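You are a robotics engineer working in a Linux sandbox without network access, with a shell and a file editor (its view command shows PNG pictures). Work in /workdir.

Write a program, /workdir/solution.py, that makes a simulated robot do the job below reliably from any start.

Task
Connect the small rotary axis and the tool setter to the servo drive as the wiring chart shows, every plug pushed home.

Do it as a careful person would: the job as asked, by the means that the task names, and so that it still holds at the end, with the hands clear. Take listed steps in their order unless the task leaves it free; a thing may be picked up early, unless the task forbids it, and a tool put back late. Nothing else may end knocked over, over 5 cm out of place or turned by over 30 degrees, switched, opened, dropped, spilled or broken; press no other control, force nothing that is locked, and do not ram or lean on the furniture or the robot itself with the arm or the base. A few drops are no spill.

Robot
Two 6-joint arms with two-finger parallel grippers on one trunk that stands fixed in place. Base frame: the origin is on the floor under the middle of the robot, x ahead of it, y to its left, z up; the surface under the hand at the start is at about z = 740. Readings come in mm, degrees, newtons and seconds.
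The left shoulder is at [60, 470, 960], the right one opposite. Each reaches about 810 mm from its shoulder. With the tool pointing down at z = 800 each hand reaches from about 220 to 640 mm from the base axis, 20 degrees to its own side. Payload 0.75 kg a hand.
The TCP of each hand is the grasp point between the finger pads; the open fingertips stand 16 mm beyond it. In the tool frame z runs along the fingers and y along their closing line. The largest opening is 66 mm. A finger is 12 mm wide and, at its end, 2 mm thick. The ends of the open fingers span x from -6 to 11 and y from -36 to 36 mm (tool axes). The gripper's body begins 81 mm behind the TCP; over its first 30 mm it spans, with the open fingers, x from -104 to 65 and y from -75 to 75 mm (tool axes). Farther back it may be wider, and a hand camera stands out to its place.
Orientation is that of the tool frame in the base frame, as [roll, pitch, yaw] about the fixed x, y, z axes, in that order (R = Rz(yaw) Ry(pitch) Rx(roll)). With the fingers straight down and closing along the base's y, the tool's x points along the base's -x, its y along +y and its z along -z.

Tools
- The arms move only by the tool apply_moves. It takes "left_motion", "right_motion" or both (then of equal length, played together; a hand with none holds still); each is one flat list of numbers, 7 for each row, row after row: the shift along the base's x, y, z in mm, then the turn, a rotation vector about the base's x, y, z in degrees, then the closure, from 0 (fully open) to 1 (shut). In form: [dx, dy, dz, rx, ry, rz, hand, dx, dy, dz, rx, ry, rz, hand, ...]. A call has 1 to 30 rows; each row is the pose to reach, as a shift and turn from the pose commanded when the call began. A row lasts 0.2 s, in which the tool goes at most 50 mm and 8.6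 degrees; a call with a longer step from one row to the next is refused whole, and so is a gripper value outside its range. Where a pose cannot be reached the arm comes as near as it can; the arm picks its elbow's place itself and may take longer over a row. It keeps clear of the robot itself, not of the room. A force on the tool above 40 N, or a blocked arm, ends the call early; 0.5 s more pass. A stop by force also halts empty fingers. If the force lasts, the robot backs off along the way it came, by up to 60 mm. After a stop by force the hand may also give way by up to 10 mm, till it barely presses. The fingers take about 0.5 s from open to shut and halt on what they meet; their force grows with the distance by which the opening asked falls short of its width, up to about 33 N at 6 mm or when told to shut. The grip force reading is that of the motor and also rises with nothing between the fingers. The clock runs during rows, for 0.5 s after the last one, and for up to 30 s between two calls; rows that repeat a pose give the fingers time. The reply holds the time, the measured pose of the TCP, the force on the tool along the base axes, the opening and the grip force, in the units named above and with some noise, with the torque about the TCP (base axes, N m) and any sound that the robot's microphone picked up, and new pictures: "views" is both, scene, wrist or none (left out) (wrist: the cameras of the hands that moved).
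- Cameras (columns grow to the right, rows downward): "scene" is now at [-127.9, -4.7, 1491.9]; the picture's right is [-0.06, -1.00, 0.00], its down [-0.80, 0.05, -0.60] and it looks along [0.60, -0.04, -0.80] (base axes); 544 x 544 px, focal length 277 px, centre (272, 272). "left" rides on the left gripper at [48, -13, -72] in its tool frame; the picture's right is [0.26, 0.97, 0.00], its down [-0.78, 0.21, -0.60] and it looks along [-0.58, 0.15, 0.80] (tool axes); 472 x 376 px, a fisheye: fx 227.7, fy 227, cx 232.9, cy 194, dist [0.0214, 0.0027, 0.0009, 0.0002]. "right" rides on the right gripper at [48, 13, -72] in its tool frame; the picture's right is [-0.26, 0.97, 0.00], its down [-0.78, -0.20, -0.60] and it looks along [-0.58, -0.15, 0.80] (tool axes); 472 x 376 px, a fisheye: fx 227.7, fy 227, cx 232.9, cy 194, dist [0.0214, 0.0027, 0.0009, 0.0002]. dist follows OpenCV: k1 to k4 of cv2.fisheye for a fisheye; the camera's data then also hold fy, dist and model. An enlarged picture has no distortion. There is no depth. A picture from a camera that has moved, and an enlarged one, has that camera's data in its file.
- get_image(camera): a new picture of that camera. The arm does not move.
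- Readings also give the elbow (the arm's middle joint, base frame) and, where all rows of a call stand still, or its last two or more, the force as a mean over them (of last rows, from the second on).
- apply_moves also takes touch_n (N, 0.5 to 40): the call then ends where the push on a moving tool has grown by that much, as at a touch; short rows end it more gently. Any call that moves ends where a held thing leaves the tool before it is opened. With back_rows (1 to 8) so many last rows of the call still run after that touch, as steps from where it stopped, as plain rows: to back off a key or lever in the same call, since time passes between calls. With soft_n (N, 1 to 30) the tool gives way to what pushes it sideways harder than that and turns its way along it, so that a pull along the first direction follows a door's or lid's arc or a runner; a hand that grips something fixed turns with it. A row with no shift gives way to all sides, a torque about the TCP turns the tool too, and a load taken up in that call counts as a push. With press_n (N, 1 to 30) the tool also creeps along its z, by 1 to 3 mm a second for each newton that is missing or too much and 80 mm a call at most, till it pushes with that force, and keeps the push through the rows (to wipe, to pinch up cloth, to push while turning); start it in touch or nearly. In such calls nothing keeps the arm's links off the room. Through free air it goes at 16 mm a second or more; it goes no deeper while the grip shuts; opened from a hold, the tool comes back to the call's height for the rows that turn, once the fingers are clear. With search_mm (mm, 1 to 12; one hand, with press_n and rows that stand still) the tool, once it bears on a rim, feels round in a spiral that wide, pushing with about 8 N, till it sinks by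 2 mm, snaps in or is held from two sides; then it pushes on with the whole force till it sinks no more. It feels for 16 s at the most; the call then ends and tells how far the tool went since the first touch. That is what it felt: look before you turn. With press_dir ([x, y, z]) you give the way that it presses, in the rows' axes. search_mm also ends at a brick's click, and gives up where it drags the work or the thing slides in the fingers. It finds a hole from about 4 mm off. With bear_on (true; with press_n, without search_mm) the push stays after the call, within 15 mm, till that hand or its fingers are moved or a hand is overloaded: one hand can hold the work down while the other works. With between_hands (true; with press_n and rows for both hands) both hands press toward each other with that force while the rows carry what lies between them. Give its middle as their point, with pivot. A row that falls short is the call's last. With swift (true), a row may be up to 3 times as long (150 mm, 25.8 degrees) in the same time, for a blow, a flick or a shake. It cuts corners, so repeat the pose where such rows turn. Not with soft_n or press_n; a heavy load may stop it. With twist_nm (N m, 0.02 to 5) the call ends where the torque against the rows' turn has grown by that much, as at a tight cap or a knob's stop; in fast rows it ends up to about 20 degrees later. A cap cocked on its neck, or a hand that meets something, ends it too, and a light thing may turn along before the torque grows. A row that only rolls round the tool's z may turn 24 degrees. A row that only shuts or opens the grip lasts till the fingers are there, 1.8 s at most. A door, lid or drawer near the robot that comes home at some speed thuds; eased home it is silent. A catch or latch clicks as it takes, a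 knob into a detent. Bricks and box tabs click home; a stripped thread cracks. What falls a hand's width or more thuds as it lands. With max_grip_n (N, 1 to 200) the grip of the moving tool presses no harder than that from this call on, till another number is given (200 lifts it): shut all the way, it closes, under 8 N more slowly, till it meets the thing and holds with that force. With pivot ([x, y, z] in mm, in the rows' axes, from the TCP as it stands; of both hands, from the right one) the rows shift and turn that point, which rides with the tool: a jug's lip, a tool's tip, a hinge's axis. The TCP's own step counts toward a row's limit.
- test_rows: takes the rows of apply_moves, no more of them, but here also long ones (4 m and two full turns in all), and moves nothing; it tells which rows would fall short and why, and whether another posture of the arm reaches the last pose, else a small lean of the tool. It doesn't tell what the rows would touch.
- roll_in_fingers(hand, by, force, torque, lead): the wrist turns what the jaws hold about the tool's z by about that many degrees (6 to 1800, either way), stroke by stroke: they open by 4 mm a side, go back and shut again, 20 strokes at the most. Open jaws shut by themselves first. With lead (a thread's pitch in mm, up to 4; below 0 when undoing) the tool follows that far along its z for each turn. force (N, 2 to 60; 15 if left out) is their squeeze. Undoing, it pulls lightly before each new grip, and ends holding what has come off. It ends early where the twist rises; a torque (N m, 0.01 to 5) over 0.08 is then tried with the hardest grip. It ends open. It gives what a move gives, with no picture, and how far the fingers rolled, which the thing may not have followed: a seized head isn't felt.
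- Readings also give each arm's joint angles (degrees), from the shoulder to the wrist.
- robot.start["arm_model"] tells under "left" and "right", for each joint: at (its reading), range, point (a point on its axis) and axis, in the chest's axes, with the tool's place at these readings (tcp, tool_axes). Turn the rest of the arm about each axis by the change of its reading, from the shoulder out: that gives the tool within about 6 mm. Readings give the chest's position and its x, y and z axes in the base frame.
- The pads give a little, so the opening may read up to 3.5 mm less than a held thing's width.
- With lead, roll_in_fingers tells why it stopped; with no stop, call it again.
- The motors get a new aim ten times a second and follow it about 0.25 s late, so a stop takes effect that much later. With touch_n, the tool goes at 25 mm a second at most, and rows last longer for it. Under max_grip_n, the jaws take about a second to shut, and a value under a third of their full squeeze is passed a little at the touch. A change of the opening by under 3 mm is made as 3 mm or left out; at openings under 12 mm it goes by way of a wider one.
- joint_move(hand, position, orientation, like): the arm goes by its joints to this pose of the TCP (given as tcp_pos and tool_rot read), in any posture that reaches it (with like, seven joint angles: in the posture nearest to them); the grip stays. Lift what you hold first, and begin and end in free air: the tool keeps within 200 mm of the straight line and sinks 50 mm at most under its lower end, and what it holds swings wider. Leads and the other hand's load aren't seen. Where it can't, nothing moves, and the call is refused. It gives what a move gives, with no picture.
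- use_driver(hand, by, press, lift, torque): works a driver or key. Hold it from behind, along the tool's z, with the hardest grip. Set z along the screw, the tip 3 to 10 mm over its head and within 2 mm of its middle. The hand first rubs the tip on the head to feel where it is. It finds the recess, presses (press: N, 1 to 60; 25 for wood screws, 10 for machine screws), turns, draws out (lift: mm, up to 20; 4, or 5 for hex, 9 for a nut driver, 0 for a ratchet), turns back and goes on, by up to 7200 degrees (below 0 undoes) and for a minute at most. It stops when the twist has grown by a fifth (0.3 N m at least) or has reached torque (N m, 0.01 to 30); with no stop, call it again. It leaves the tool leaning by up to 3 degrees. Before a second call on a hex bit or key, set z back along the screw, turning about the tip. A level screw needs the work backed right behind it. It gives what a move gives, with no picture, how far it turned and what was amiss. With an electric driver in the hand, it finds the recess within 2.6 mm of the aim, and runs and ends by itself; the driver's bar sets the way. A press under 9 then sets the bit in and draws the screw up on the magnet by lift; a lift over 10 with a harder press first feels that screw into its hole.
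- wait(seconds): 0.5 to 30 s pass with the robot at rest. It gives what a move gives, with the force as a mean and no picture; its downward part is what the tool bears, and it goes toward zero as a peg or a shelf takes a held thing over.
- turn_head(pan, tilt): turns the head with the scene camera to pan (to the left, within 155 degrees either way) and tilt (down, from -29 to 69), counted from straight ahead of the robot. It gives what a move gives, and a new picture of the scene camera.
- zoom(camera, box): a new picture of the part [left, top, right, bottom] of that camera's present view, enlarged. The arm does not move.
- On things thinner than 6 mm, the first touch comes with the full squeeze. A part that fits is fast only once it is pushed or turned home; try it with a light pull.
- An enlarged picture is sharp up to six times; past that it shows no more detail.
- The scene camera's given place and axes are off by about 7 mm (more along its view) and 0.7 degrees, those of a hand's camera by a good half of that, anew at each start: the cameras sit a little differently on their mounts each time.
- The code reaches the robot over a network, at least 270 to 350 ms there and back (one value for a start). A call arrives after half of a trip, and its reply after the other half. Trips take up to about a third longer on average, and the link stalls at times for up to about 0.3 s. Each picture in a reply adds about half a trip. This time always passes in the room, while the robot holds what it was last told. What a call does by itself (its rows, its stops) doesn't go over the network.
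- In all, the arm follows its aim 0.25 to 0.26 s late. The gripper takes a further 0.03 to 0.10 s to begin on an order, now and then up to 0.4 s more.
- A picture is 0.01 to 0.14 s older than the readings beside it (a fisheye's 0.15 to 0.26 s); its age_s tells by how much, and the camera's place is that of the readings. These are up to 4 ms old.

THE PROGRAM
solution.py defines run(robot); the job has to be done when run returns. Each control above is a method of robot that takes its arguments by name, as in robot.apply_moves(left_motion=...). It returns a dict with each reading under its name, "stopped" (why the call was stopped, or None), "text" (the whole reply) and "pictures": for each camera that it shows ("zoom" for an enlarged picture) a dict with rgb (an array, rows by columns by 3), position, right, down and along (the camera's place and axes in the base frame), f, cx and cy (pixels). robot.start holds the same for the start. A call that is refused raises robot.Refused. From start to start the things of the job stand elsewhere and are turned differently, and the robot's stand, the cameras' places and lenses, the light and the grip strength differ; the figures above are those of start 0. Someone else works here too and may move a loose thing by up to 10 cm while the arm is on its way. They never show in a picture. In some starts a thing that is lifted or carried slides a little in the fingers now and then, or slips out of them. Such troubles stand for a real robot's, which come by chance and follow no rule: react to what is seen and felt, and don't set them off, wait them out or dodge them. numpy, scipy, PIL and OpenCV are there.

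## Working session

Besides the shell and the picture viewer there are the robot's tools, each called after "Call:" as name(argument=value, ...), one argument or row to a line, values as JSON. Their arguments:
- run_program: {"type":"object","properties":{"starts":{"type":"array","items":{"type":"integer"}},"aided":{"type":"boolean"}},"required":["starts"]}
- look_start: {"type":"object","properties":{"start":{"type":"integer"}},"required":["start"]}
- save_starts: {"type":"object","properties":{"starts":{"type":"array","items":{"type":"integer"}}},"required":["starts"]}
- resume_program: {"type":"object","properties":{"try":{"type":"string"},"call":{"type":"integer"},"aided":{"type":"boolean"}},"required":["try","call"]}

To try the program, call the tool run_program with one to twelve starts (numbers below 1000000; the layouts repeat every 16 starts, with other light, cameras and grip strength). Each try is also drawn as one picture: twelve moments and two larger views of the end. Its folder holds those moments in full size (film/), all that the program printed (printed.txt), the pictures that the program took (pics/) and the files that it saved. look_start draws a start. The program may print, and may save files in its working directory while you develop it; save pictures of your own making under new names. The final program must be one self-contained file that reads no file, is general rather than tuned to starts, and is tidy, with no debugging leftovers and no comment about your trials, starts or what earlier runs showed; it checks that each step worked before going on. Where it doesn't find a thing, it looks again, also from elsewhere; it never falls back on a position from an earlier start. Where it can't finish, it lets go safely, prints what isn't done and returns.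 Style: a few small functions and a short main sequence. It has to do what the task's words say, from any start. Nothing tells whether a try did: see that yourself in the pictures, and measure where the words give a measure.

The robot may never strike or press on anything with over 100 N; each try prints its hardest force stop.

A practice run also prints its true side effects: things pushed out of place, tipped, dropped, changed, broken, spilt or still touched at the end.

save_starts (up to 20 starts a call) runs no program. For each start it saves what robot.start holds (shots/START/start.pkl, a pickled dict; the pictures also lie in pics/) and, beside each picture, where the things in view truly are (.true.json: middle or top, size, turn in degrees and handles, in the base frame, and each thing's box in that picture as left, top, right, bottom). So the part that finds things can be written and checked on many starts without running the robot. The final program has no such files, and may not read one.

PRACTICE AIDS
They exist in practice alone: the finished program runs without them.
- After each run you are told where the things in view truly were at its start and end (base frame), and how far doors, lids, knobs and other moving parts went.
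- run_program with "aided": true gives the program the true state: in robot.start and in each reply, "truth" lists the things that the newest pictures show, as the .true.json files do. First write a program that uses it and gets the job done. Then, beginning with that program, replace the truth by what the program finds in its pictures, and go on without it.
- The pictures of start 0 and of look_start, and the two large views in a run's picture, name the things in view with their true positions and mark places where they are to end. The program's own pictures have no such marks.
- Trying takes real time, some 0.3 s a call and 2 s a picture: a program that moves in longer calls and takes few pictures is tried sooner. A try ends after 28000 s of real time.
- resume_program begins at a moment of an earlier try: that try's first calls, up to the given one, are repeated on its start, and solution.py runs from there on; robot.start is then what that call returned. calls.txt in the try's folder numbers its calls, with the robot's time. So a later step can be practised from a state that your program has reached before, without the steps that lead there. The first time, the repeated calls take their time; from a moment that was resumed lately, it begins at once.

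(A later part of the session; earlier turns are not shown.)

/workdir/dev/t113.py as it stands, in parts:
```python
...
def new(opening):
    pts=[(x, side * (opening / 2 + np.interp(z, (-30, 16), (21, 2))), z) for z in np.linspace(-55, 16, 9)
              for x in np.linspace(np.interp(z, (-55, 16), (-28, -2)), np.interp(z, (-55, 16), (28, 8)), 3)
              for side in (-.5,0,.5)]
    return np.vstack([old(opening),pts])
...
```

View /workdir/runs/063_start223/film.png

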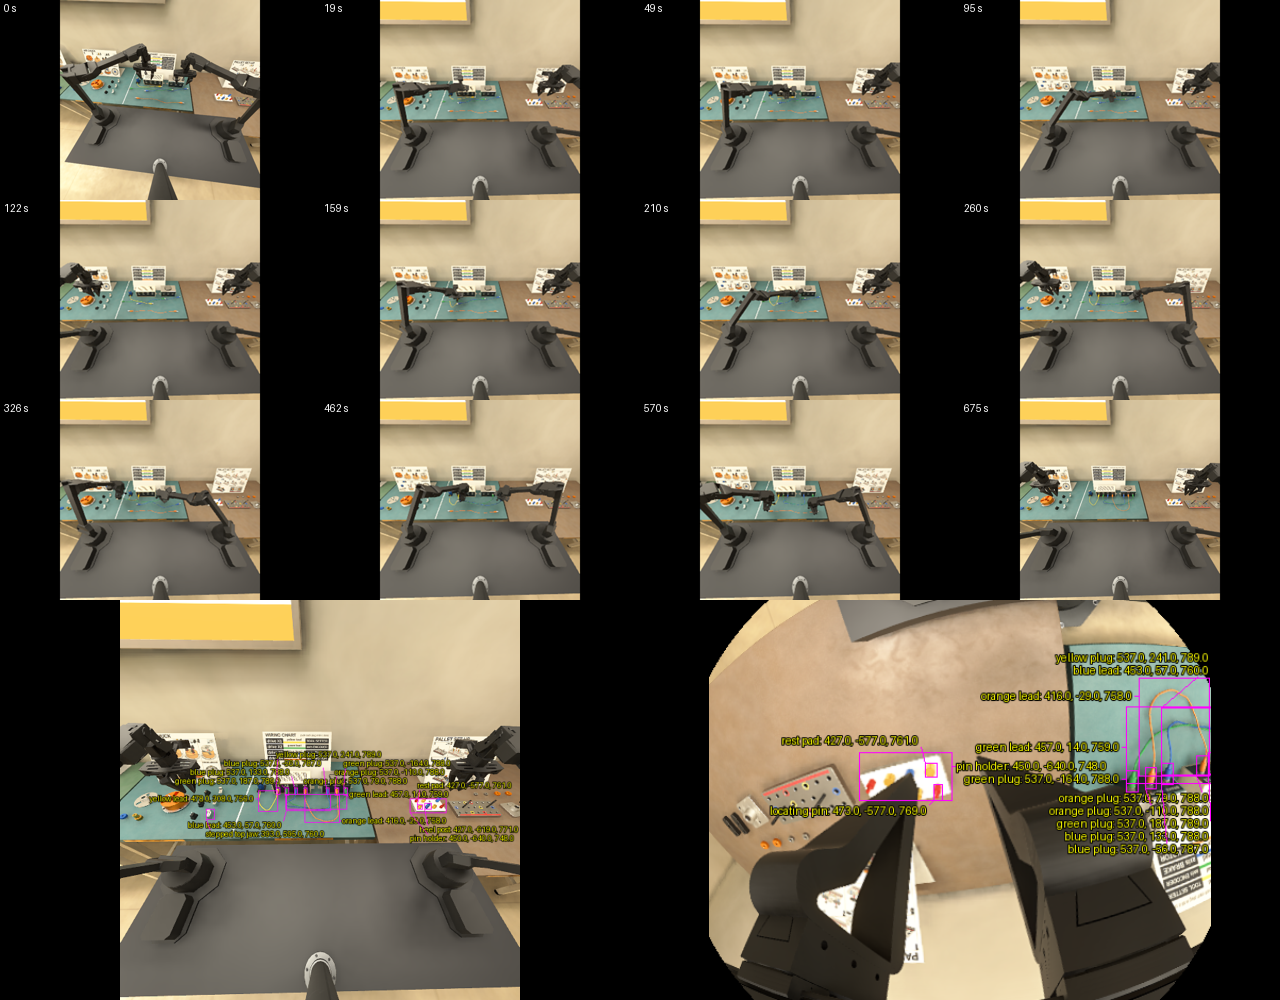

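Call:
run_program(
  starts=[224,225,226,227,228,229,230,231,232,233,234,235],
)

```text
start 224: the program ran to its end; ended at 862 s after 528 calls; force stops 0; side effects: none; picture: runs/064_start224/film.png
truly, at the start (base frame, mm): orange lead middle [417.0, -2.0, 744.0]; orange plug middle [360.0, 233.0, 748.0], turned 15.0 degrees; orange plug middle [477.0, -235.0, 748.0], turned 8.0 degrees; green lead middle [337.0, -83.0, 743.0]; green plug middle [323.0, 159.0, 748.0], turned 3.0 degrees; green plug middle [352.0, -325.0, 748.0], turned 3.0 degrees; blue lead middle [453.0, -103.0, 743.0]; blue plug middle [460.0, 137.0, 748.0], turned 3.0 degrees; blue plug middle [447.0, -343.0, 748.0], turned 2.0 degrees; yellow lead middle [455.0, 131.0, 744.0]; yellow plug middle [471.0, -29.0, 751.0], turned 66.0 degrees; wiring chart middle [715.0, -112.0, 873.0], turned -90.0 degrees
truly, at the end (base frame, mm): orange lead middle [374.0, -152.0, 761.0]; orange plug middle [487.0, -71.0, 788.0], turned -90.0 degrees; orange plug middle [487.0, -260.0, 788.0], turned 88.0 degrees; green lead middle [398.0, -143.0, 766.0]; green plug middle [487.0, 37.0, 788.0], turned -90.0 degrees; green plug middle [486.0, -313.0, 787.0], turned 95.0 degrees; blue lead middle [400.0, -87.0, 759.0]; blue plug middle [487.0, -16.0, 787.0], turned -91.0 degrees; blue plug middle [487.0, -206.0, 788.0], turned 90.0 degrees; yellow lead middle [435.0, 173.0, 755.0]; yellow plug middle [487.0, 91.0, 789.0], turned 81.0 degrees; stepped top jaw middle [343.0, 445.0, 760.0], turned 3.0 degrees; master jaw middle [335.0, 530.0, 759.0], turned -6.0 degrees; stepped top jaw middle [428.0, 445.0, 760.0], turned -4.0 degrees; master jaw middle [420.0, 530.0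, 759.0], turned 7.0 degrees; stepped top jaw middle [513.0, 445.0, 760.0], turned 9.0 degrees
the green plug is not where it was
All seven plugs are home.

start 225: the program ran to its end; ended at 584 s after 348 calls; force stops 0; side effects: none; picture: runs/064_start225/film.png
truly, at the start (base frame, mm): orange lead middle [235.0, 22.0, 743.0]; orange plug middle [234.0, 265.0, 748.0], turned 0.0 degrees; orange plug middle [237.0, -220.0, 748.0], turned 0.0 degrees; green lead middle [275.0, 109.0, 743.0]; green plug middle [271.0, 351.0, 748.0], turned 1.0 degrees; green plug middle [280.0, -133.0, 748.0], turned 1.0 degrees; blue lead middle [383.0, 130.0, 743.0]; blue plug middle [384.0, 373.0, 748.0], turned 0.0 degrees; blue plug middle [382.0, -112.0, 748.0], turned 0.0 degrees; yellow lead middle [390.0, 243.0, 746.0]; yellow plug middle [389.0, 87.0, 748.0], turned -2.0 degrees; wiring chart middle [675.0, -5.0, 873.0], turned -86.0 degrees
truly, at the end (base frame, mm): orange lead middle [315.0, -79.0, 761.0]; orange plug middle [437.0, 29.0, 788.0], turned -90.0 degrees; orange plug middle [437.0, -160.0, 788.0], turned 146.0 degrees; green lead middle [352.0, -42.0, 767.0]; green plug middle [437.0, 137.0, 788.0], turned -90.0 degrees; green plug middle [437.0, -214.0, 788.0], turned 88.0 degrees; blue lead middle [320.0, -27.0, 756.0]; blue plug middle [437.0, 83.0, 788.0], turned -93.0 degrees; blue plug middle [437.0, -106.0, 789.0], turned 89.0 degrees; yellow lead middle [383.0, 273.0, 756.0]; yellow plug middle [437.0, 191.0, 788.0], turned 91.0 degrees; stepped top jaw middle [293.0, 545.0, 760.0], turned 3.0 degrees; rest pad middle [327.0, -627.0, 761.0], turned -90.0 degrees; stepped top jaw middle [378.0, 545.0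, 760.0], turned -4.0 degrees; locating pin middle [373.0, -627.0, 769.0], turned -90.0 degrees; heel post middle [327.0, -669.0, 771.0], turned -90.0 degrees
All seven plugs are home.

start 226: the program ran to its end; ended at 617 s after 397 calls; force stops 0; side effects: none; picture: runs/064_start226/film.png
truly, at the start (base frame, mm): orange lead middle [326.0, 118.0, 743.0]; orange plug middle [276.0, 355.0, 748.0], turned 12.0 degrees; orange plug middle [377.0, -119.0, 748.0], turned 12.0 degrees; green lead middle [261.0, -33.0, 743.0]; green plug middle [272.0, 210.0, 748.0], turned -3.0 degrees; green plug middle [250.0, -275.0, 748.0], turned -3.0 degrees; blue lead middle [418.0, -48.0, 743.0]; blue plug middle [416.0, 194.0, 748.0], turned 1.0 degrees; blue plug middle [421.0, -291.0, 748.0], turned 1.0 degrees; yellow lead middle [395.0, 247.0, 744.0]; yellow plug middle [400.0, 92.0, 748.0], turned -1.0 degrees; wiring chart middle [672.0, 58.0, 873.0], turned -90.0 degrees; stepped top jaw middle [378.0, 545.0, 760.0], turned -4.0 degrees; stepped top jaw middle [293.0, 545.0, 760.0], turned 3.0 degrees; stepped top jaw middle [463.0, 546.0, 760.0], turned 9.0 degrees
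truly, at the end (base frame, mm): orange lead middle [321.0, -54.0, 756.0]; orange plug middle [437.0, 29.0, 788.0], turned -91.0 degrees; orange plug middle [437.0, -160.0, 788.0], turned 89.0 degrees; green lead middle [351.0, -44.0, 763.0]; green plug middle [437.0, 137.0, 787.0], turned -78.0 degrees; green plug middle [438.0, -214.0, 788.0], turned -94.0 degrees; blue lead middle [346.0, -21.0, 756.0]; blue plug middle [437.0, 84.0, 788.0], turned -94.0 degrees; blue plug middle [437.0, -106.0, 788.0], turned 91.0 degrees; yellow lead middle [387.0, 273.0, 753.0]; yellow plug middle [437.0, 191.0, 789.0], turned 89.0 degrees; stepped top jaw middle [293.0, 545.0, 760.0], turned 3.0 degrees; stepped top jaw middle [378.0, 545.0, 760.0], turned -4.0 degrees; master jaw middle [285.0, 630.0, 759.0], turned -6.0 degrees; rest pad middle [327.0, -627.0, 761.0], turned -90.0 degrees; locating pin middle [373.0, -627.0, 769.0], turned -90.0 degrees
All seven plugs are home.

start 227: the program ran to its end; ended at 474 s after 291 calls; force stops 0; side effects: none; picture: runs/064_start227/film.png
truly, at the start (base frame, mm): orange lead middle [301.0, 37.0, 743.0]; orange plug middle [304.0, 280.0, 748.0], turned -1.0 degrees; orange plug middle [298.0, -205.0, 748.0], turned -1.0 degrees; green lead middle [375.0, 20.0, 743.0]; green plug middle [361.0, 262.0, 748.0], turned 3.0 degrees; green plug middle [388.0, -223.0, 748.0], turned 3.0 degrees; blue lead middle [454.0, 61.0, 743.0]; blue plug middle [452.0, 303.0, 748.0], turned 0.0 degrees; blue plug middle [455.0, -182.0, 748.0], turned 0.0 degrees; yellow lead middle [498.0, 217.0, 744.0]; yellow plug middle [478.0, 50.0, 748.0], turned -3.0 degrees
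truly, at the end (base frame, mm): orange lead middle [418.0, -65.0, 760.0]; orange plug middle [537.0, 29.0, 788.0], turned -89.0 degrees; orange plug middle [537.0, -160.0, 789.0], turned 79.0 degrees; green lead middle [451.0, -41.0, 766.0]; green plug middle [536.0, 137.0, 789.0], turned -99.0 degrees; green plug middle [537.0, -214.0, 788.0], turned 88.0 degrees; blue lead middle [419.0, -27.0, 757.0]; blue plug middle [537.0, 83.0, 789.0], turned -96.0 degrees; blue plug middle [537.0, -106.0, 789.0], turned 86.0 degrees; yellow lead middle [480.0, 258.0, 755.0]; yellow plug middle [537.0, 191.0, 788.0], turned 92.0 degrees; stepped top jaw middle [393.0, 545.0, 760.0], turned 3.0 degrees; rest pad middle [427.0, -627.0, 761.0], turned -90.0 degrees; heel post middle [427.0, -669.0, 771.0], turned -90.0 degrees; master jaw middle [385.0, 630.0, 759.0], turned -6.0 degrees; stepped top jaw middle [478.0, 545.0, 760.0], turned -4.0 degrees
All seven plugs are home.

start 228: the program ran to its end; ended at 631 s after 382 calls; force stops 0; side effects: none; picture: runs/064_start228/film.png
truly, at the start (base frame, mm): orange lead middle [332.0, 29.0, 745.0]; orange plug middle [339.0, 270.0, 749.0], turned -6.0 degrees; orange plug middle [334.0, -210.0, 748.0], turned 0.0 degrees; green lead middle [340.0, 131.0, 743.0]; green plug middle [299.0, 369.0, 748.0], turned 11.0 degrees; green plug middle [378.0, -106.0, 748.0], turned 4.0 degrees; blue lead middle [532.0, 2.0, 743.0]; blue plug middle [536.0, 246.0, 748.0], turned -4.0 degrees; blue plug middle [538.0, -241.0, 748.0], turned 0.0 degrees; yellow lead middle [520.0, 238.0, 744.0]; yellow plug middle [508.0, 66.0, 748.0], turned 8.0 degrees
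truly, at the end (base frame, mm): orange lead middle [421.0, -1.0, 759.0]; orange plug middle [537.0, 79.0, 789.0], turned -96.0 degrees; orange plug middle [537.0, -109.0, 789.0], turned 84.0 degrees; green lead middle [449.0, 6.0, 770.0]; green plug middle [537.0, 187.0, 788.0], turned -93.0 degrees; green plug middle [537.0, -164.0, 789.0], turned 86.0 degrees; blue lead middle [425.0, 34.0, 758.0]; blue plug middle [537.0, 133.0, 787.0], turned -87.0 degrees; blue plug middle [537.0, -56.0, 788.0], turned 89.0 degrees; yellow lead middle [479.0, 301.0, 755.0]; yellow plug middle [537.0, 240.0, 789.0], turned 90.0 degrees; stepped top jaw middle [393.0, 595.0, 760.0], turned 3.0 degrees; rest pad middle [427.0, -577.0, 761.0], turned -90.0 degrees; heel post middle [427.0, -619.0, 771.0], turned -90.0 degrees; locating pin middle [473.0, -577.0, 769.0], turned -90.0 degrees; stepped top jaw middle [478.0, 595.0, 760.0], turned -4.0 degrees
All seven plugs are home.

start 229: the program ran to its end; ended at 543 s after 356 calls; force stops 0; side effects: none; picture: runs/064_start229/film.png
truly, at the start (base frame, mm): orange lead middle [293.0, 72.0, 743.0]; orange plug middle [298.0, 314.0, 748.0], turned -1.0 degrees; orange plug middle [289.0, -171.0, 748.0], turned -1.0 degrees; green lead middle [382.0, -26.0, 743.0]; green plug middle [327.0, 210.0, 748.0], turned 13.0 degrees; green plug middle [436.0, -263.0, 748.0], turned 13.0 degrees; blue lead middle [480.0, -102.0, 743.0]; blue plug middle [488.0, 140.0, 748.0], turned -2.0 degrees; blue plug middle [472.0, -345.0, 748.0], turned -2.0 degrees; yellow lead middle [446.0, 180.0, 744.0]; yellow plug middle [435.0, 17.0, 748.0], turned -4.0 degrees; wiring chart middle [728.0, -12.0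, 873.0], turned -87.0 degrees
truly, at the end (base frame, mm): orange lead middle [367.0, -129.0, 760.0]; orange plug middle [487.0, -20.0, 788.0], turned -95.0 degrees; orange plug middle [487.0, -210.0, 789.0], turned 81.0 degrees; green lead middle [401.0, -87.0, 760.0]; green plug middle [487.0, 87.0, 788.0], turned -92.0 degrees; green plug middle [486.0, -264.0, 788.0], turned 88.0 degrees; blue lead middle [385.0, -60.0, 759.0]; blue plug middle [487.0, 33.0, 788.0], turned -88.0 degrees; blue plug middle [487.0, -157.0, 789.0], turned 87.0 degrees; yellow lead middle [436.0, 222.0, 754.0]; yellow plug middle [487.0, 141.0, 789.0], turned 89.0 degrees; stepped top jaw middle [343.0, 495.0, 760.0], turned 3.0 degrees; master jaw middle [335.0, 580.0, 759.0], turned -6.0 degrees; stepped top jaw middle [428.0, 495.0, 760.0], turned -4.0 degrees; master jaw middle [420.0, 580.0, 759.0], turned 7.0 degrees; rest pad middle [377.0, -677.0, 761.0], turned -90.0 degrees
All seven plugs are home.

start 230: the program ran to its end; ended at 696 s after 420 calls; force stops 0; side effects: none; picture: runs/064_start230/film.png
truly, at the start (base frame, mm): orange lead middle [261.0, 52.0, 743.0]; orange plug middle [271.0, 294.0, 748.0], turned -2.0 degrees; orange plug middle [250.0, -190.0, 748.0], turned -2.0 degrees; green lead middle [406.0, 123.0, 744.0]; green plug middle [374.0, 355.0, 748.0], turned 11.0 degrees; green plug middle [467.0, -96.0, 748.0], turned 22.0 degrees; blue lead middle [418.0, -38.0, 744.0]; blue plug middle [385.0, 188.0, 748.0], turned -18.0 degrees; blue plug middle [472.0, -269.0, 748.0], turned 11.0 degrees; yellow lead middle [454.0, 250.0, 744.0]; yellow plug middle [490.0, 102.0, 748.0], turned 23.0 degrees; wiring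 chart middle [735.0, 8.0, 873.0], turned -89.0 degrees
truly, at the end (base frame, mm): orange lead middle [367.0, -78.0, 759.0]; orange plug middle [487.0, 30.0, 788.0], turned -96.0 degrees; orange plug middle [487.0, -160.0, 789.0], turned 84.0 degrees; green lead middle [420.0, -33.0, 769.0]; green plug middle [487.0, 137.0, 788.0], turned 91.0 degrees; green plug middle [487.0, -214.0, 789.0], turned -92.0 degrees; blue lead middle [407.0, 7.0, 758.0]; blue plug middle [486.0, 83.0, 788.0], turned 90.0 degrees; blue plug middle [487.0, -107.0, 789.0], turned 87.0 degrees; yellow lead middle [439.0, 281.0, 755.0]; yellow plug middle [487.0, 191.0, 788.0], turned 87.0 degrees; stepped top jaw middle [343.0, 545.0, 760.0], turned 3.0 degrees; rest pad middle [377.0, -627.0, 761.0], turned -90.0 degrees; heel post middle [377.0, -669.0, 771.0], turned -90.0 degrees; locating pin middle [423.0, -627.0, 769.0], turned -90.0 degrees; stepped top jaw middle [428.0, 545.0, 760.0], turned -4.0 degrees
All seven plugs are home.

start 231: the program ran to its end; ended at 659 s after 439 calls; force stops 0; side effects: none; picture: runs/064_start231/film.png
truly, at the start (base frame, mm): orange lead middle [250.0, -103.0, 743.0]; orange plug middle [240.0, 139.0, 748.0], turned 2.0 degrees; orange plug middle [260.0, -345.0, 748.0], turned 2.0 degrees; green lead middle [451.0, -101.0, 743.0]; green plug middle [471.0, 141.0, 748.0], turned -5.0 degrees; green plug middle [430.0, -343.0, 748.0], turned -5.0 degrees; blue lead middle [352.0, -70.0, 743.0]; blue plug middle [316.0, 170.0, 748.0], turned 8.0 degrees; blue plug middle [388.0, -310.0, 748.0], turned 8.0 degrees; yellow lead middle [449.0, 120.0, 744.0]; yellow plug middle [433.0, -47.0, 748.0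], turned -1.0 degrees
truly, at the end (base frame, mm): orange lead middle [364.0, -174.0, 762.0]; orange plug middle [487.0, -70.0, 787.0], turned -91.0 degrees; orange plug middle [487.0, -260.0, 788.0], turned 87.0 degrees; green lead middle [420.0, -136.0, 759.0]; green plug middle [487.0, 37.0, 789.0], turned -92.0 degrees; green plug middle [486.0, -314.0, 788.0], turned 86.0 degrees; blue lead middle [367.0, -118.0, 758.0]; blue plug middle [487.0, -18.0, 788.0], turned -88.0 degrees; blue plug middle [487.0, -206.0, 788.0], turned 90.0 degrees; yellow lead middle [435.0, 173.0, 753.0]; yellow plug middle [487.0, 91.0, 788.0], turned 94.0 degrees; stepped top jaw middle [343.0, 445.0, 760.0], turned 3.0 degrees; master jaw middle [335.0, 530.0, 759.0], turned -6.0 degrees; stepped top jaw middle [428.0, 445.0, 760.0], turned -4.0 degrees; master jaw middle [420.0, 530.0, 759.0], turned 7.0 degrees; stepped top jaw middle [513.0, 445.0, 760.0], turned 9.0 degrees
a plug was not carried freely: stopped in row 5 (right hand): the held thing left the tool; the commanded pose is now the measured one
All seven plugs are home.

start 232: the program ran to its end; ended at 504 s after 307 calls; force stops 0; side effects: none; picture: runs/064_start232/film.png
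truly, at the start (base frame, mm): orange lead middle [277.0, 121.0, 743.0]; orange plug middle [266.0, 363.0, 748.0], turned 3.0 degrees; orange plug middle [287.0, -122.0, 748.0], turned 2.0 degrees; green lead middle [291.0, 12.0, 744.0]; green plug middle [327.0, 250.0, 748.0], turned -9.0 degrees; green plug middle [249.0, -225.0, 748.0], turned -6.0 degrees; blue lead middle [356.0, -28.0, 743.0]; blue plug middle [373.0, 214.0, 748.0], turned -4.0 degrees; blue plug middle [338.0, -270.0, 748.0], turned -4.0 degrees; yellow lead middle [462.0, 220.0, 744.0]; yellow plug middle [464.0, 55.0, 748.0], turned -6.0 degrees
truly, at the end (base frame, mm): orange lead middle [366.0, -78.0, 760.0]; orange plug middle [487.0, 29.0, 789.0], turned -97.0 degrees; orange plug middle [487.0, -160.0, 787.0], turned 99.0 degrees; green lead middle [400.0, -44.0, 765.0]; green plug middle [487.0, 136.0, 789.0], turned -97.0 degrees; green plug middle [486.0, -214.0, 787.0], turned 97.0 degrees; blue lead middle [369.0, -18.0, 756.0]; blue plug middle [487.0, 83.0, 789.0], turned -97.0 degrees; blue plug middle [487.0, -106.0, 789.0], turned 86.0 degrees; yellow lead middle [436.0, 272.0, 754.0]; yellow plug middle [487.0, 191.0, 789.0], turned 88.0 degrees; rest pad middle [377.0, -627.0, 761.0], turned -90.0 degrees; stepped top jaw middle [343.0, 545.0, 760.0], turned 3.0 degrees; heel post middle [377.0, -669.0, 771.0], turned -90.0 degrees; locating pin middle [423.0, -627.0, 769.0], turned -90.0 degrees; stepped top jaw middle [428.0, 545.0, 760.0], turned -4.0 degrees
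All seven plugs are home.

start 233: the program ran to its end; ended at 699 s after 402 calls; force stops 0; side effects: none; picture: runs/064_start233/film.png
truly, at the start (base frame, mm): orange lead middle [261.0, 28.0, 743.0]; orange plug middle [272.0, 270.0, 748.0], turned -3.0 degrees; orange plug middle [250.0, -214.0, 748.0], turned -3.0 degrees; green lead middle [404.0, 100.0, 744.0]; green plug middle [359.0, 333.0, 748.0], turned 18.0 degrees; green plug middle [456.0, -130.0, 748.0], turned 12.0 degrees; blue lead middle [414.0, -4.0, 743.0]; blue plug middle [407.0, 232.0, 748.0], turned 8.0 degrees; blue plug middle [399.0, -242.0, 748.0], turned 0.0 degrees; yellow lead middle [467.0, 194.0, 744.0]; yellow plug middle [448.0, 23.0, 748.0], turned -6.0 degrees
truly, at the end (base frame, mm): orange lead middle [367.0, -79.0, 759.0]; orange plug middle [487.0, 29.0, 789.0], turned -99.0 degrees; orange plug middle [487.0, -160.0, 788.0], turned 82.0 degrees; green lead middle [417.0, -41.0, 767.0]; green plug middle [486.0, 137.0, 789.0], turned 93.0 degrees; green plug middle [487.0, -214.0, 788.0], turned -87.0 degrees; blue lead middle [400.0, -24.0, 759.0]; blue plug middle [487.0, 83.0, 788.0], turned -90.0 degrees; blue plug middle [487.0, -106.0, 789.0], turned 85.0 degrees; yellow lead middle [431.0, 243.0, 762.0]; yellow plug middle [487.0, 191.0, 787.0], turned 92.0 degrees; stepped top jaw middle [343.0, 545.0, 760.0], turned 3.0 degrees; stepped top jaw middle [428.0, 545.0, 760.0], turned -4.0 degrees; master jaw middle [335.0, 630.0, 759.0], turned -6.0 degrees; rest pad middle [377.0, -627.0, 761.0], turned -90.0 degrees; master jaw middle [420.0, 630.0, 759.0], turned 7.0 degrees
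the left hand did not get a grip
All seven plugs are home.

start 234: the program ran to its end; ended at 668 s after 449 calls; force stops 0; side effects: none; picture: runs/064_start234/film.png
truly, at the start (base frame, mm): orange lead middle [322.0, 172.0, 743.0]; orange plug middle [389.0, 405.0, 748.0], turned -16.0 degrees; orange plug middle [257.0, -61.0, 748.0], turned -15.0 degrees; green lead middle [326.0, 77.0, 744.0]; green plug middle [323.0, 318.0, 748.0], turned 8.0 degrees; green plug middle [321.0, -165.0, 748.0], turned 0.0 degrees; blue lead middle [418.0, 35.0, 743.0]; blue plug middle [456.0, 275.0, 748.0], turned -9.0 degrees; blue plug middle [381.0, -205.0, 748.0], turned -9.0 degrees; yellow lead middle [463.0, 261.0, 747.0]; yellow plug middle [480.0, 96.0, 748.0], turned 7.0 degrees; wiring chart middle [719.0, 60.0, 873.0], turned -91.0 degrees
truly, at the end (base frame, mm): orange lead middle [366.0, -24.0, 760.0]; orange plug middle [487.0, 80.0, 788.0], turned -96.0 degrees; orange plug middle [487.0, -110.0, 788.0], turned 88.0 degrees; green lead middle [403.0, 7.0, 764.0]; green plug middle [487.0, 186.0, 789.0], turned -96.0 degrees; green plug middle [487.0, -164.0, 788.0], turned 89.0 degrees; blue lead middle [384.0, 8.0, 759.0]; blue plug middle [487.0, 134.0, 788.0], turned -92.0 degrees; blue plug middle [487.0, -56.0, 788.0], turned 91.0 degrees; yellow lead middle [432.0, 318.0, 755.0]; yellow plug middle [487.0, 241.0, 789.0], turned 84.0 degrees; rest pad middle [377.0, -577.0, 761.0], turned -90.0 degrees; heel post middle [377.0, -619.0, 771.0], turned -90.0 degrees; stepped top jaw middle [343.0, 595.0, 760.0], turned 3.0 degrees; locating pin middle [423.0, -577.0, 769.0], turned -90.0 degrees; stepped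 top jaw middle [428.0, 595.0, 760.0], turned -4.0 degrees
the colours on the chart could not be told apart
All seven plugs are home.

start 235: the program ran to its end; ended at 632 s after 379 calls; force stops 0; side effects: none; picture: runs/064_start235/film.png
truly, at the start (base frame, mm): orange lead middle [347.0, 172.0, 743.0]; orange plug middle [340.0, 414.0, 748.0], turned 2.0 degrees; orange plug middle [354.0, -71.0, 748.0], turned 2.0 degrees; green lead middle [479.0, 166.0, 743.0]; green plug middle [469.0, 407.0, 748.0], turned 3.0 degrees; green plug middle [497.0, -73.0, 748.0], turned 8.0 degrees; blue lead middle [437.0, 76.0, 743.0]; blue plug middle [371.0, 311.0, 748.0], turned 16.0 degrees; blue plug middle [503.0, -159.0, 748.0], turned 20.0 degrees; yellow lead middle [509.0, 273.0, 747.0]; yellow plug middle [542.0, 116.0, 748.0], turned 15.0 degrees
truly, at the end (base frame, mm): orange lead middle [414.0, -19.0, 760.0]; orange plug middle [537.0, 79.0, 788.0], turned -91.0 degrees; orange plug middle [537.0, -110.0, 788.0], turned 90.0 degrees; green lead middle [456.0, 9.0, 759.0]; green plug middle [537.0, 187.0, 789.0], turned -92.0 degrees; green plug middle [537.0, -164.0, 788.0], turned -87.0 degrees; blue lead middle [417.0, 33.0, 758.0]; blue plug middle [537.0, 133.0, 788.0], turned -90.0 degrees; blue plug middle [537.0, -56.0, 788.0], turned 91.0 degrees; yellow lead middle [479.0, 317.0, 757.0]; yellow plug middle [537.0, 242.0, 789.0], turned 81.0 degrees; stepped top jaw middle [393.0, 595.0, 760.0], turned 3.0 degrees; rest pad middle [427.0, -577.0, 761.0], turned -90.0 degrees; heel post middle [427.0, -619.0, 771.0], turned -90.0 degrees; locating pin middle [473.0, -577.0, 769.0], turned -90.0 degrees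; stepped top jaw middle [478.0, 595.0, 760.0], turned -4.0 degrees
All seven plugs are home.
```

```bash
cd /workdir; ls runs/064_start225 runs/064_start225/film; ls runs/064_start225/pics | tail -12; echo; cat runs/064_start234/printed.txt; echo; grep -n "could not be told apart" -B32 -A22 solution.py
```

```text
runs/064_start225:
calls.txt
film
film.png
pics
printed.txt
solution.py

runs/064_start225/film:
00_0s.png
01_19s.png
02_55s.png
03_82s.png
04_109s.png
05_144s.png
06_181s.png
07_230s.png
08_288s.png
09_376s.png
10_469s.png
11_584s.png
381_zoom.json
381_zoom.png
385_zoom.json
385_zoom.png
388_zoom.json
388_zoom.png
390_zoom.json
390_zoom.png
391_zoom.json
391_zoom.png
392_zoom.json
392_zoom.png

the colours on the chart could not be told apart
All seven plugs are home.

528-def find_labels(grey):
529-    """The middle (in pixels) and the last word of each dark label on the chart, from left to right."""
530-    paper = cv2.morphologyEx(grey, cv2.MORPH_CLOSE, np.ones((101, 101), 'u1'))
531-    diagonals, labels = np.array([[-1, -1], [1, -1], [1, 1], [-1, 1]]), []
532-    for outline in cv2.findContours((grey < 0.5 * paper).astype('u1'), cv2.RETR_EXTERNAL, cv2.CHAIN_APPROX_NONE)[0]:
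533-        corners = outline[(outline[:, 0] @ diagonals.T).argmax(0), 0].astype('f4')
534-        width, height = length(corners[[1, 3]] - corners[0])
535-        if 170 < width < 380 and 35 < height < 90 and cv2.contourArea(outline) > 0.85 * width * height:
536-            upright = cv2.getPerspectiveTransform(corners, np.float32([130, 24] + diagonals * [136, 29]))
537-            patch = cv2.warpPerspective(grey, upright, (260, 48))
538-            labels.append((*corners.mean(0).astype(int), word_shape(patch, last_of_two=True)))
539-    return sorted(labels, key=itemgetter(0))
540-
541-
542-def line_hue(image, x, y):
543-    """The hue of the coloured line that runs level through the paper near this pixel."""
544-    patch = image[y - 30:y + 40, x - 60:x + 60]
545-    tinge = np.ptp(patch / np.median(patch, axis=(0, 1)), axis=2)
546-    return np.median(cv2.cvtColor(patch, cv2.COLOR_RGB2HSV)[tinge.argmax(0), range(patch.shape[1]), 0])
547-
548-
549-def read_chart(view, middle):
550-    """For each lead's colour: the last word of the label at either end of its line, and the hue that the line shows."""
551-    image = face_on(view, smooth(view), middle, -LEFT, UP, 660, 300, 2)
552-    labels = find_labels(image.max(2))
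553-    if len(labels) != 8:
554-        raise Setback('the chart could not be read')
555-    columns = [sorted(column, key=itemgetter(1)) for column in (labels[:4], labels[4:])]
556-    lines = [((first, second), line_hue(image, (x0 + x1) // 2, (y0 + y1) // 2))
557-             for (x0, y0, first), (x1, y1, second) in zip(*columns)]
558-    words, hues = zip(*sorted(lines, key=itemgetter(1)))
559-    if abs(np.subtract(hues, list(CHART_HUES.values()))).max() > 35 or min(np.diff(hues)) < 8:
560:        raise Setback('the colours on the chart could not be told apart')
561-    return dict(zip(CHART_HUES, words)), dict(zip(CHART_HUES, hues))
562-
563-
564-def lead_for_each_socket(chart, socket_words):
565-    colours, chart_words = zip(*((colour, word) for colour, words in chart.items() for word in words))
566-    likeness = np.array(socket_words) @ np.array(chart_words).T
567-    sockets, words = linear_sum_assignment(likeness, maximize=True)
568-    if likeness[sockets, words].min() < 0.4:
569-        raise Setback('the labels of the sockets were not found on the chart')
570-    return [colours[k] for k in words]
571-
572-
573-def calibrate_camera(hand):
574-    for tilt in (70, 80, 60):
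575-        hand.go(hand.shoulder + [340, -120 * hand.side, 90], attitude(AHEAD, tilt))
576-        shift = find_fingertips(hand.look(WIDE), hand)
577-        if shift is not None:
578-            hand.camera_shift += shift
579-            return
580-    raise Setback(f'the {hand.name} camera did not find its fingertips')
581-
582-
```

View /workdir/runs/064_start225/film.png

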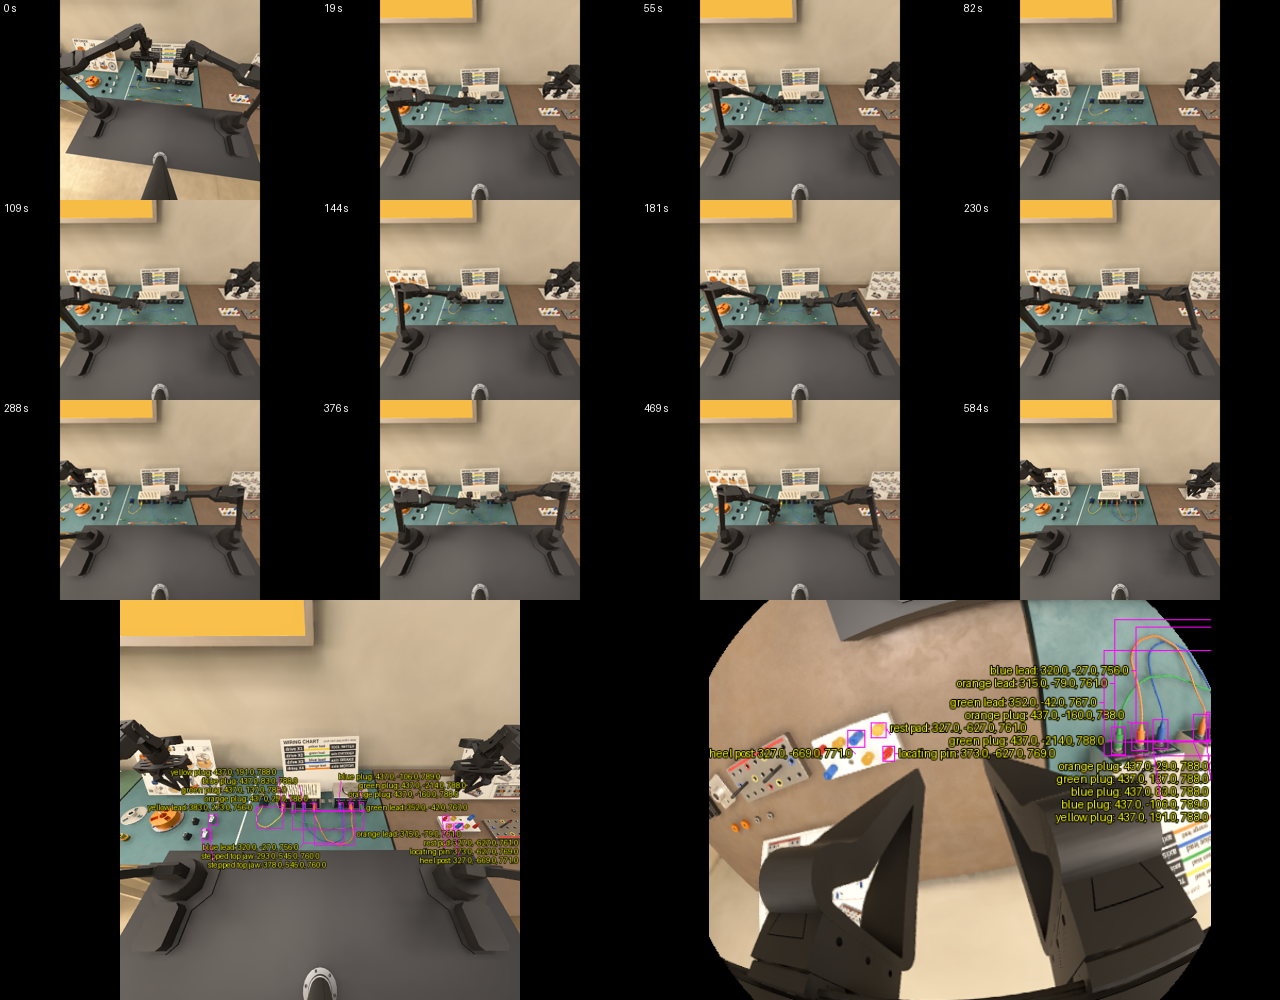

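```bash
cd /workdir; python3 - <<'E'
from PIL import Image
import glob
fs=sorted(glob.glob('runs/064_start225/pics/*_zoom.png'))[-6:]
ims=[Image.open(f).convert('RGB') for f in fs]
print([(f,i.size) for f,i in zip(fs,ims)])
W=Image.new('RGB',(3*544,2*544))
for k,i in enumerate(ims):
    i.thumbnail((544,544)); W.paste(i,((k%3)*544,(k//3)*544))
W.save('/tmp/end225.png')
E
grep -n "read_chart" -B14 -A12 solution.py | sed -n 28,90p; head -14 runs/064_start234/calls.txt | cut -c1-160
```

```text
[('runs/064_start225/pics/381_zoom.png', (472, 472)), ('runs/064_start225/pics/385_zoom.png', (472, 472)), ('runs/064_start225/pics/388_zoom.png', (472, 472)), ('runs/064_start225/pics/390_zoom.png', (544, 544)), ('runs/064_start225/pics/391_zoom.png', (544, 544)), ('runs/064_start225/pics/392_zoom.png', (544, 544))]
--
587-    view = hand.look(WIDEST)
588-    hand.move(50 * UP)
589-    points, words = read_panel(view, row)
590-    hand.offset += row.mean(0) - points.mean(0)
591-    return words
592-
593-
594-def survey(head, hands, aside):
595-    """The sockets from left to right, each with the hand that serves it and the colour that the chart gives it."""
596-    for hand in hands:
597-        hand.park()
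598-    head.turn(aside / 4)
599-    rows = find_panels(head)
600-    chart_middle = np.vstack(rows).mean(0) + [200, 0, 130]
601:    chart, head.hues = read_chart(head.look(chart_middle, 330), chart_middle)
602-    words = []
603-    for hand, row in zip(hands, rows):
604-        calibrate_camera(hand)
605-        words += visit_panel(hand, row, aside)
606-        hand.park()
607-    colours = iter(lead_for_each_socket(chart, words))
608-    return [Socket(point, unit(np.cross(row[0] - row[-1], UP)), hand, next(colours))
609-            for hand, row in zip(hands, rows) for point in row]
610-
611-
612-def table_mask(view, colour, sockets):
613-    """Where the colour shows on the table before the devices, whose glossy fronts mirror it."""
1 2.3 s apply_moves
2 5.3 s apply_moves
3 6.8 s turn_head
4 7.3 s zoom
5 7.9 s zoom
6 8.5 s zoom
7 9.1 s zoom
8 9.6 s zoom
9 10.2 s zoom
10 11.8 s turn_head
11 12.3 s zoom
12 12.9 s zoom
13 13.4 s zoom
14 14.0 s zoom
```

View /tmp/end225.png

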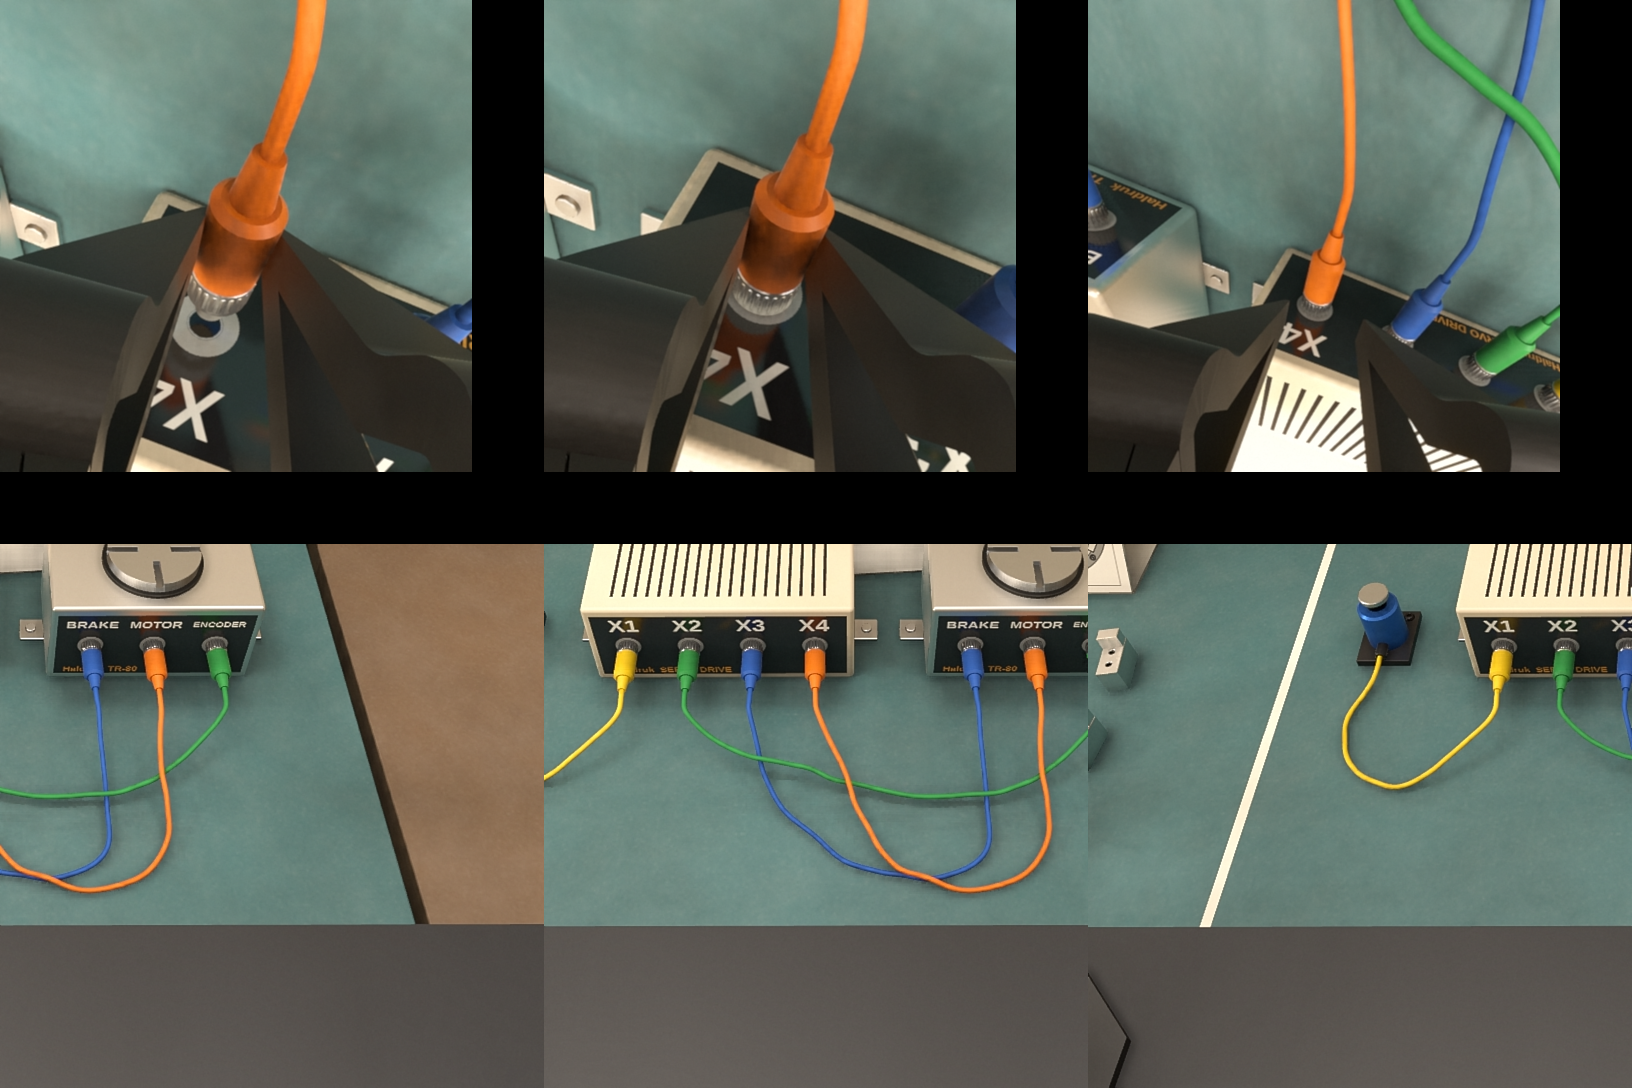

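```bash
cd /workdir; for d in runs/063_start* runs/064_start*; do cmp -s $d/solution.py solution.py || echo "DIFFERENT $d"; done; grep -v "All seven plugs are home" runs/063_start*/printed.txt runs/064_start*/printed.txt | cut -c1-190; grep -l "All seven plugs are home" runs/063_start*/printed.txt runs/064_start*/printed.txt | wc -l; grep -nE "open\(|pickle|truth|DBG|imwrite|\.save\(" solution.py
```

```text
runs/063_start212/printed.txt:a plug was not carried freely: stopped in row 6 (left hand): the held thing left the tool; the commanded pose is now the measured one
runs/063_start212/printed.txt:a plug was not carried freely: stopped in row 5 (left hand): the held thing left the tool; the commanded pose is now the measured one
runs/063_start215/printed.txt:the left hand did not get a grip
runs/063_start215/printed.txt:the green plug is not where it was
runs/063_start219/printed.txt:a plug was not carried freely: stopped in row 5 (left hand): the held thing left the tool; the commanded pose is now the measured one
runs/063_start223/printed.txt:the left hand did not get a grip
runs/064_start224/printed.txt:the green plug is not where it was
runs/064_start231/printed.txt:a plug was not carried freely: stopped in row 5 (right hand): the held thing left the tool; the commanded pose is now the measured one
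runs/064_start233/printed.txt:the left hand did not get a grip
runs/064_start234/printed.txt:the colours on the chart could not be told apart
24
```

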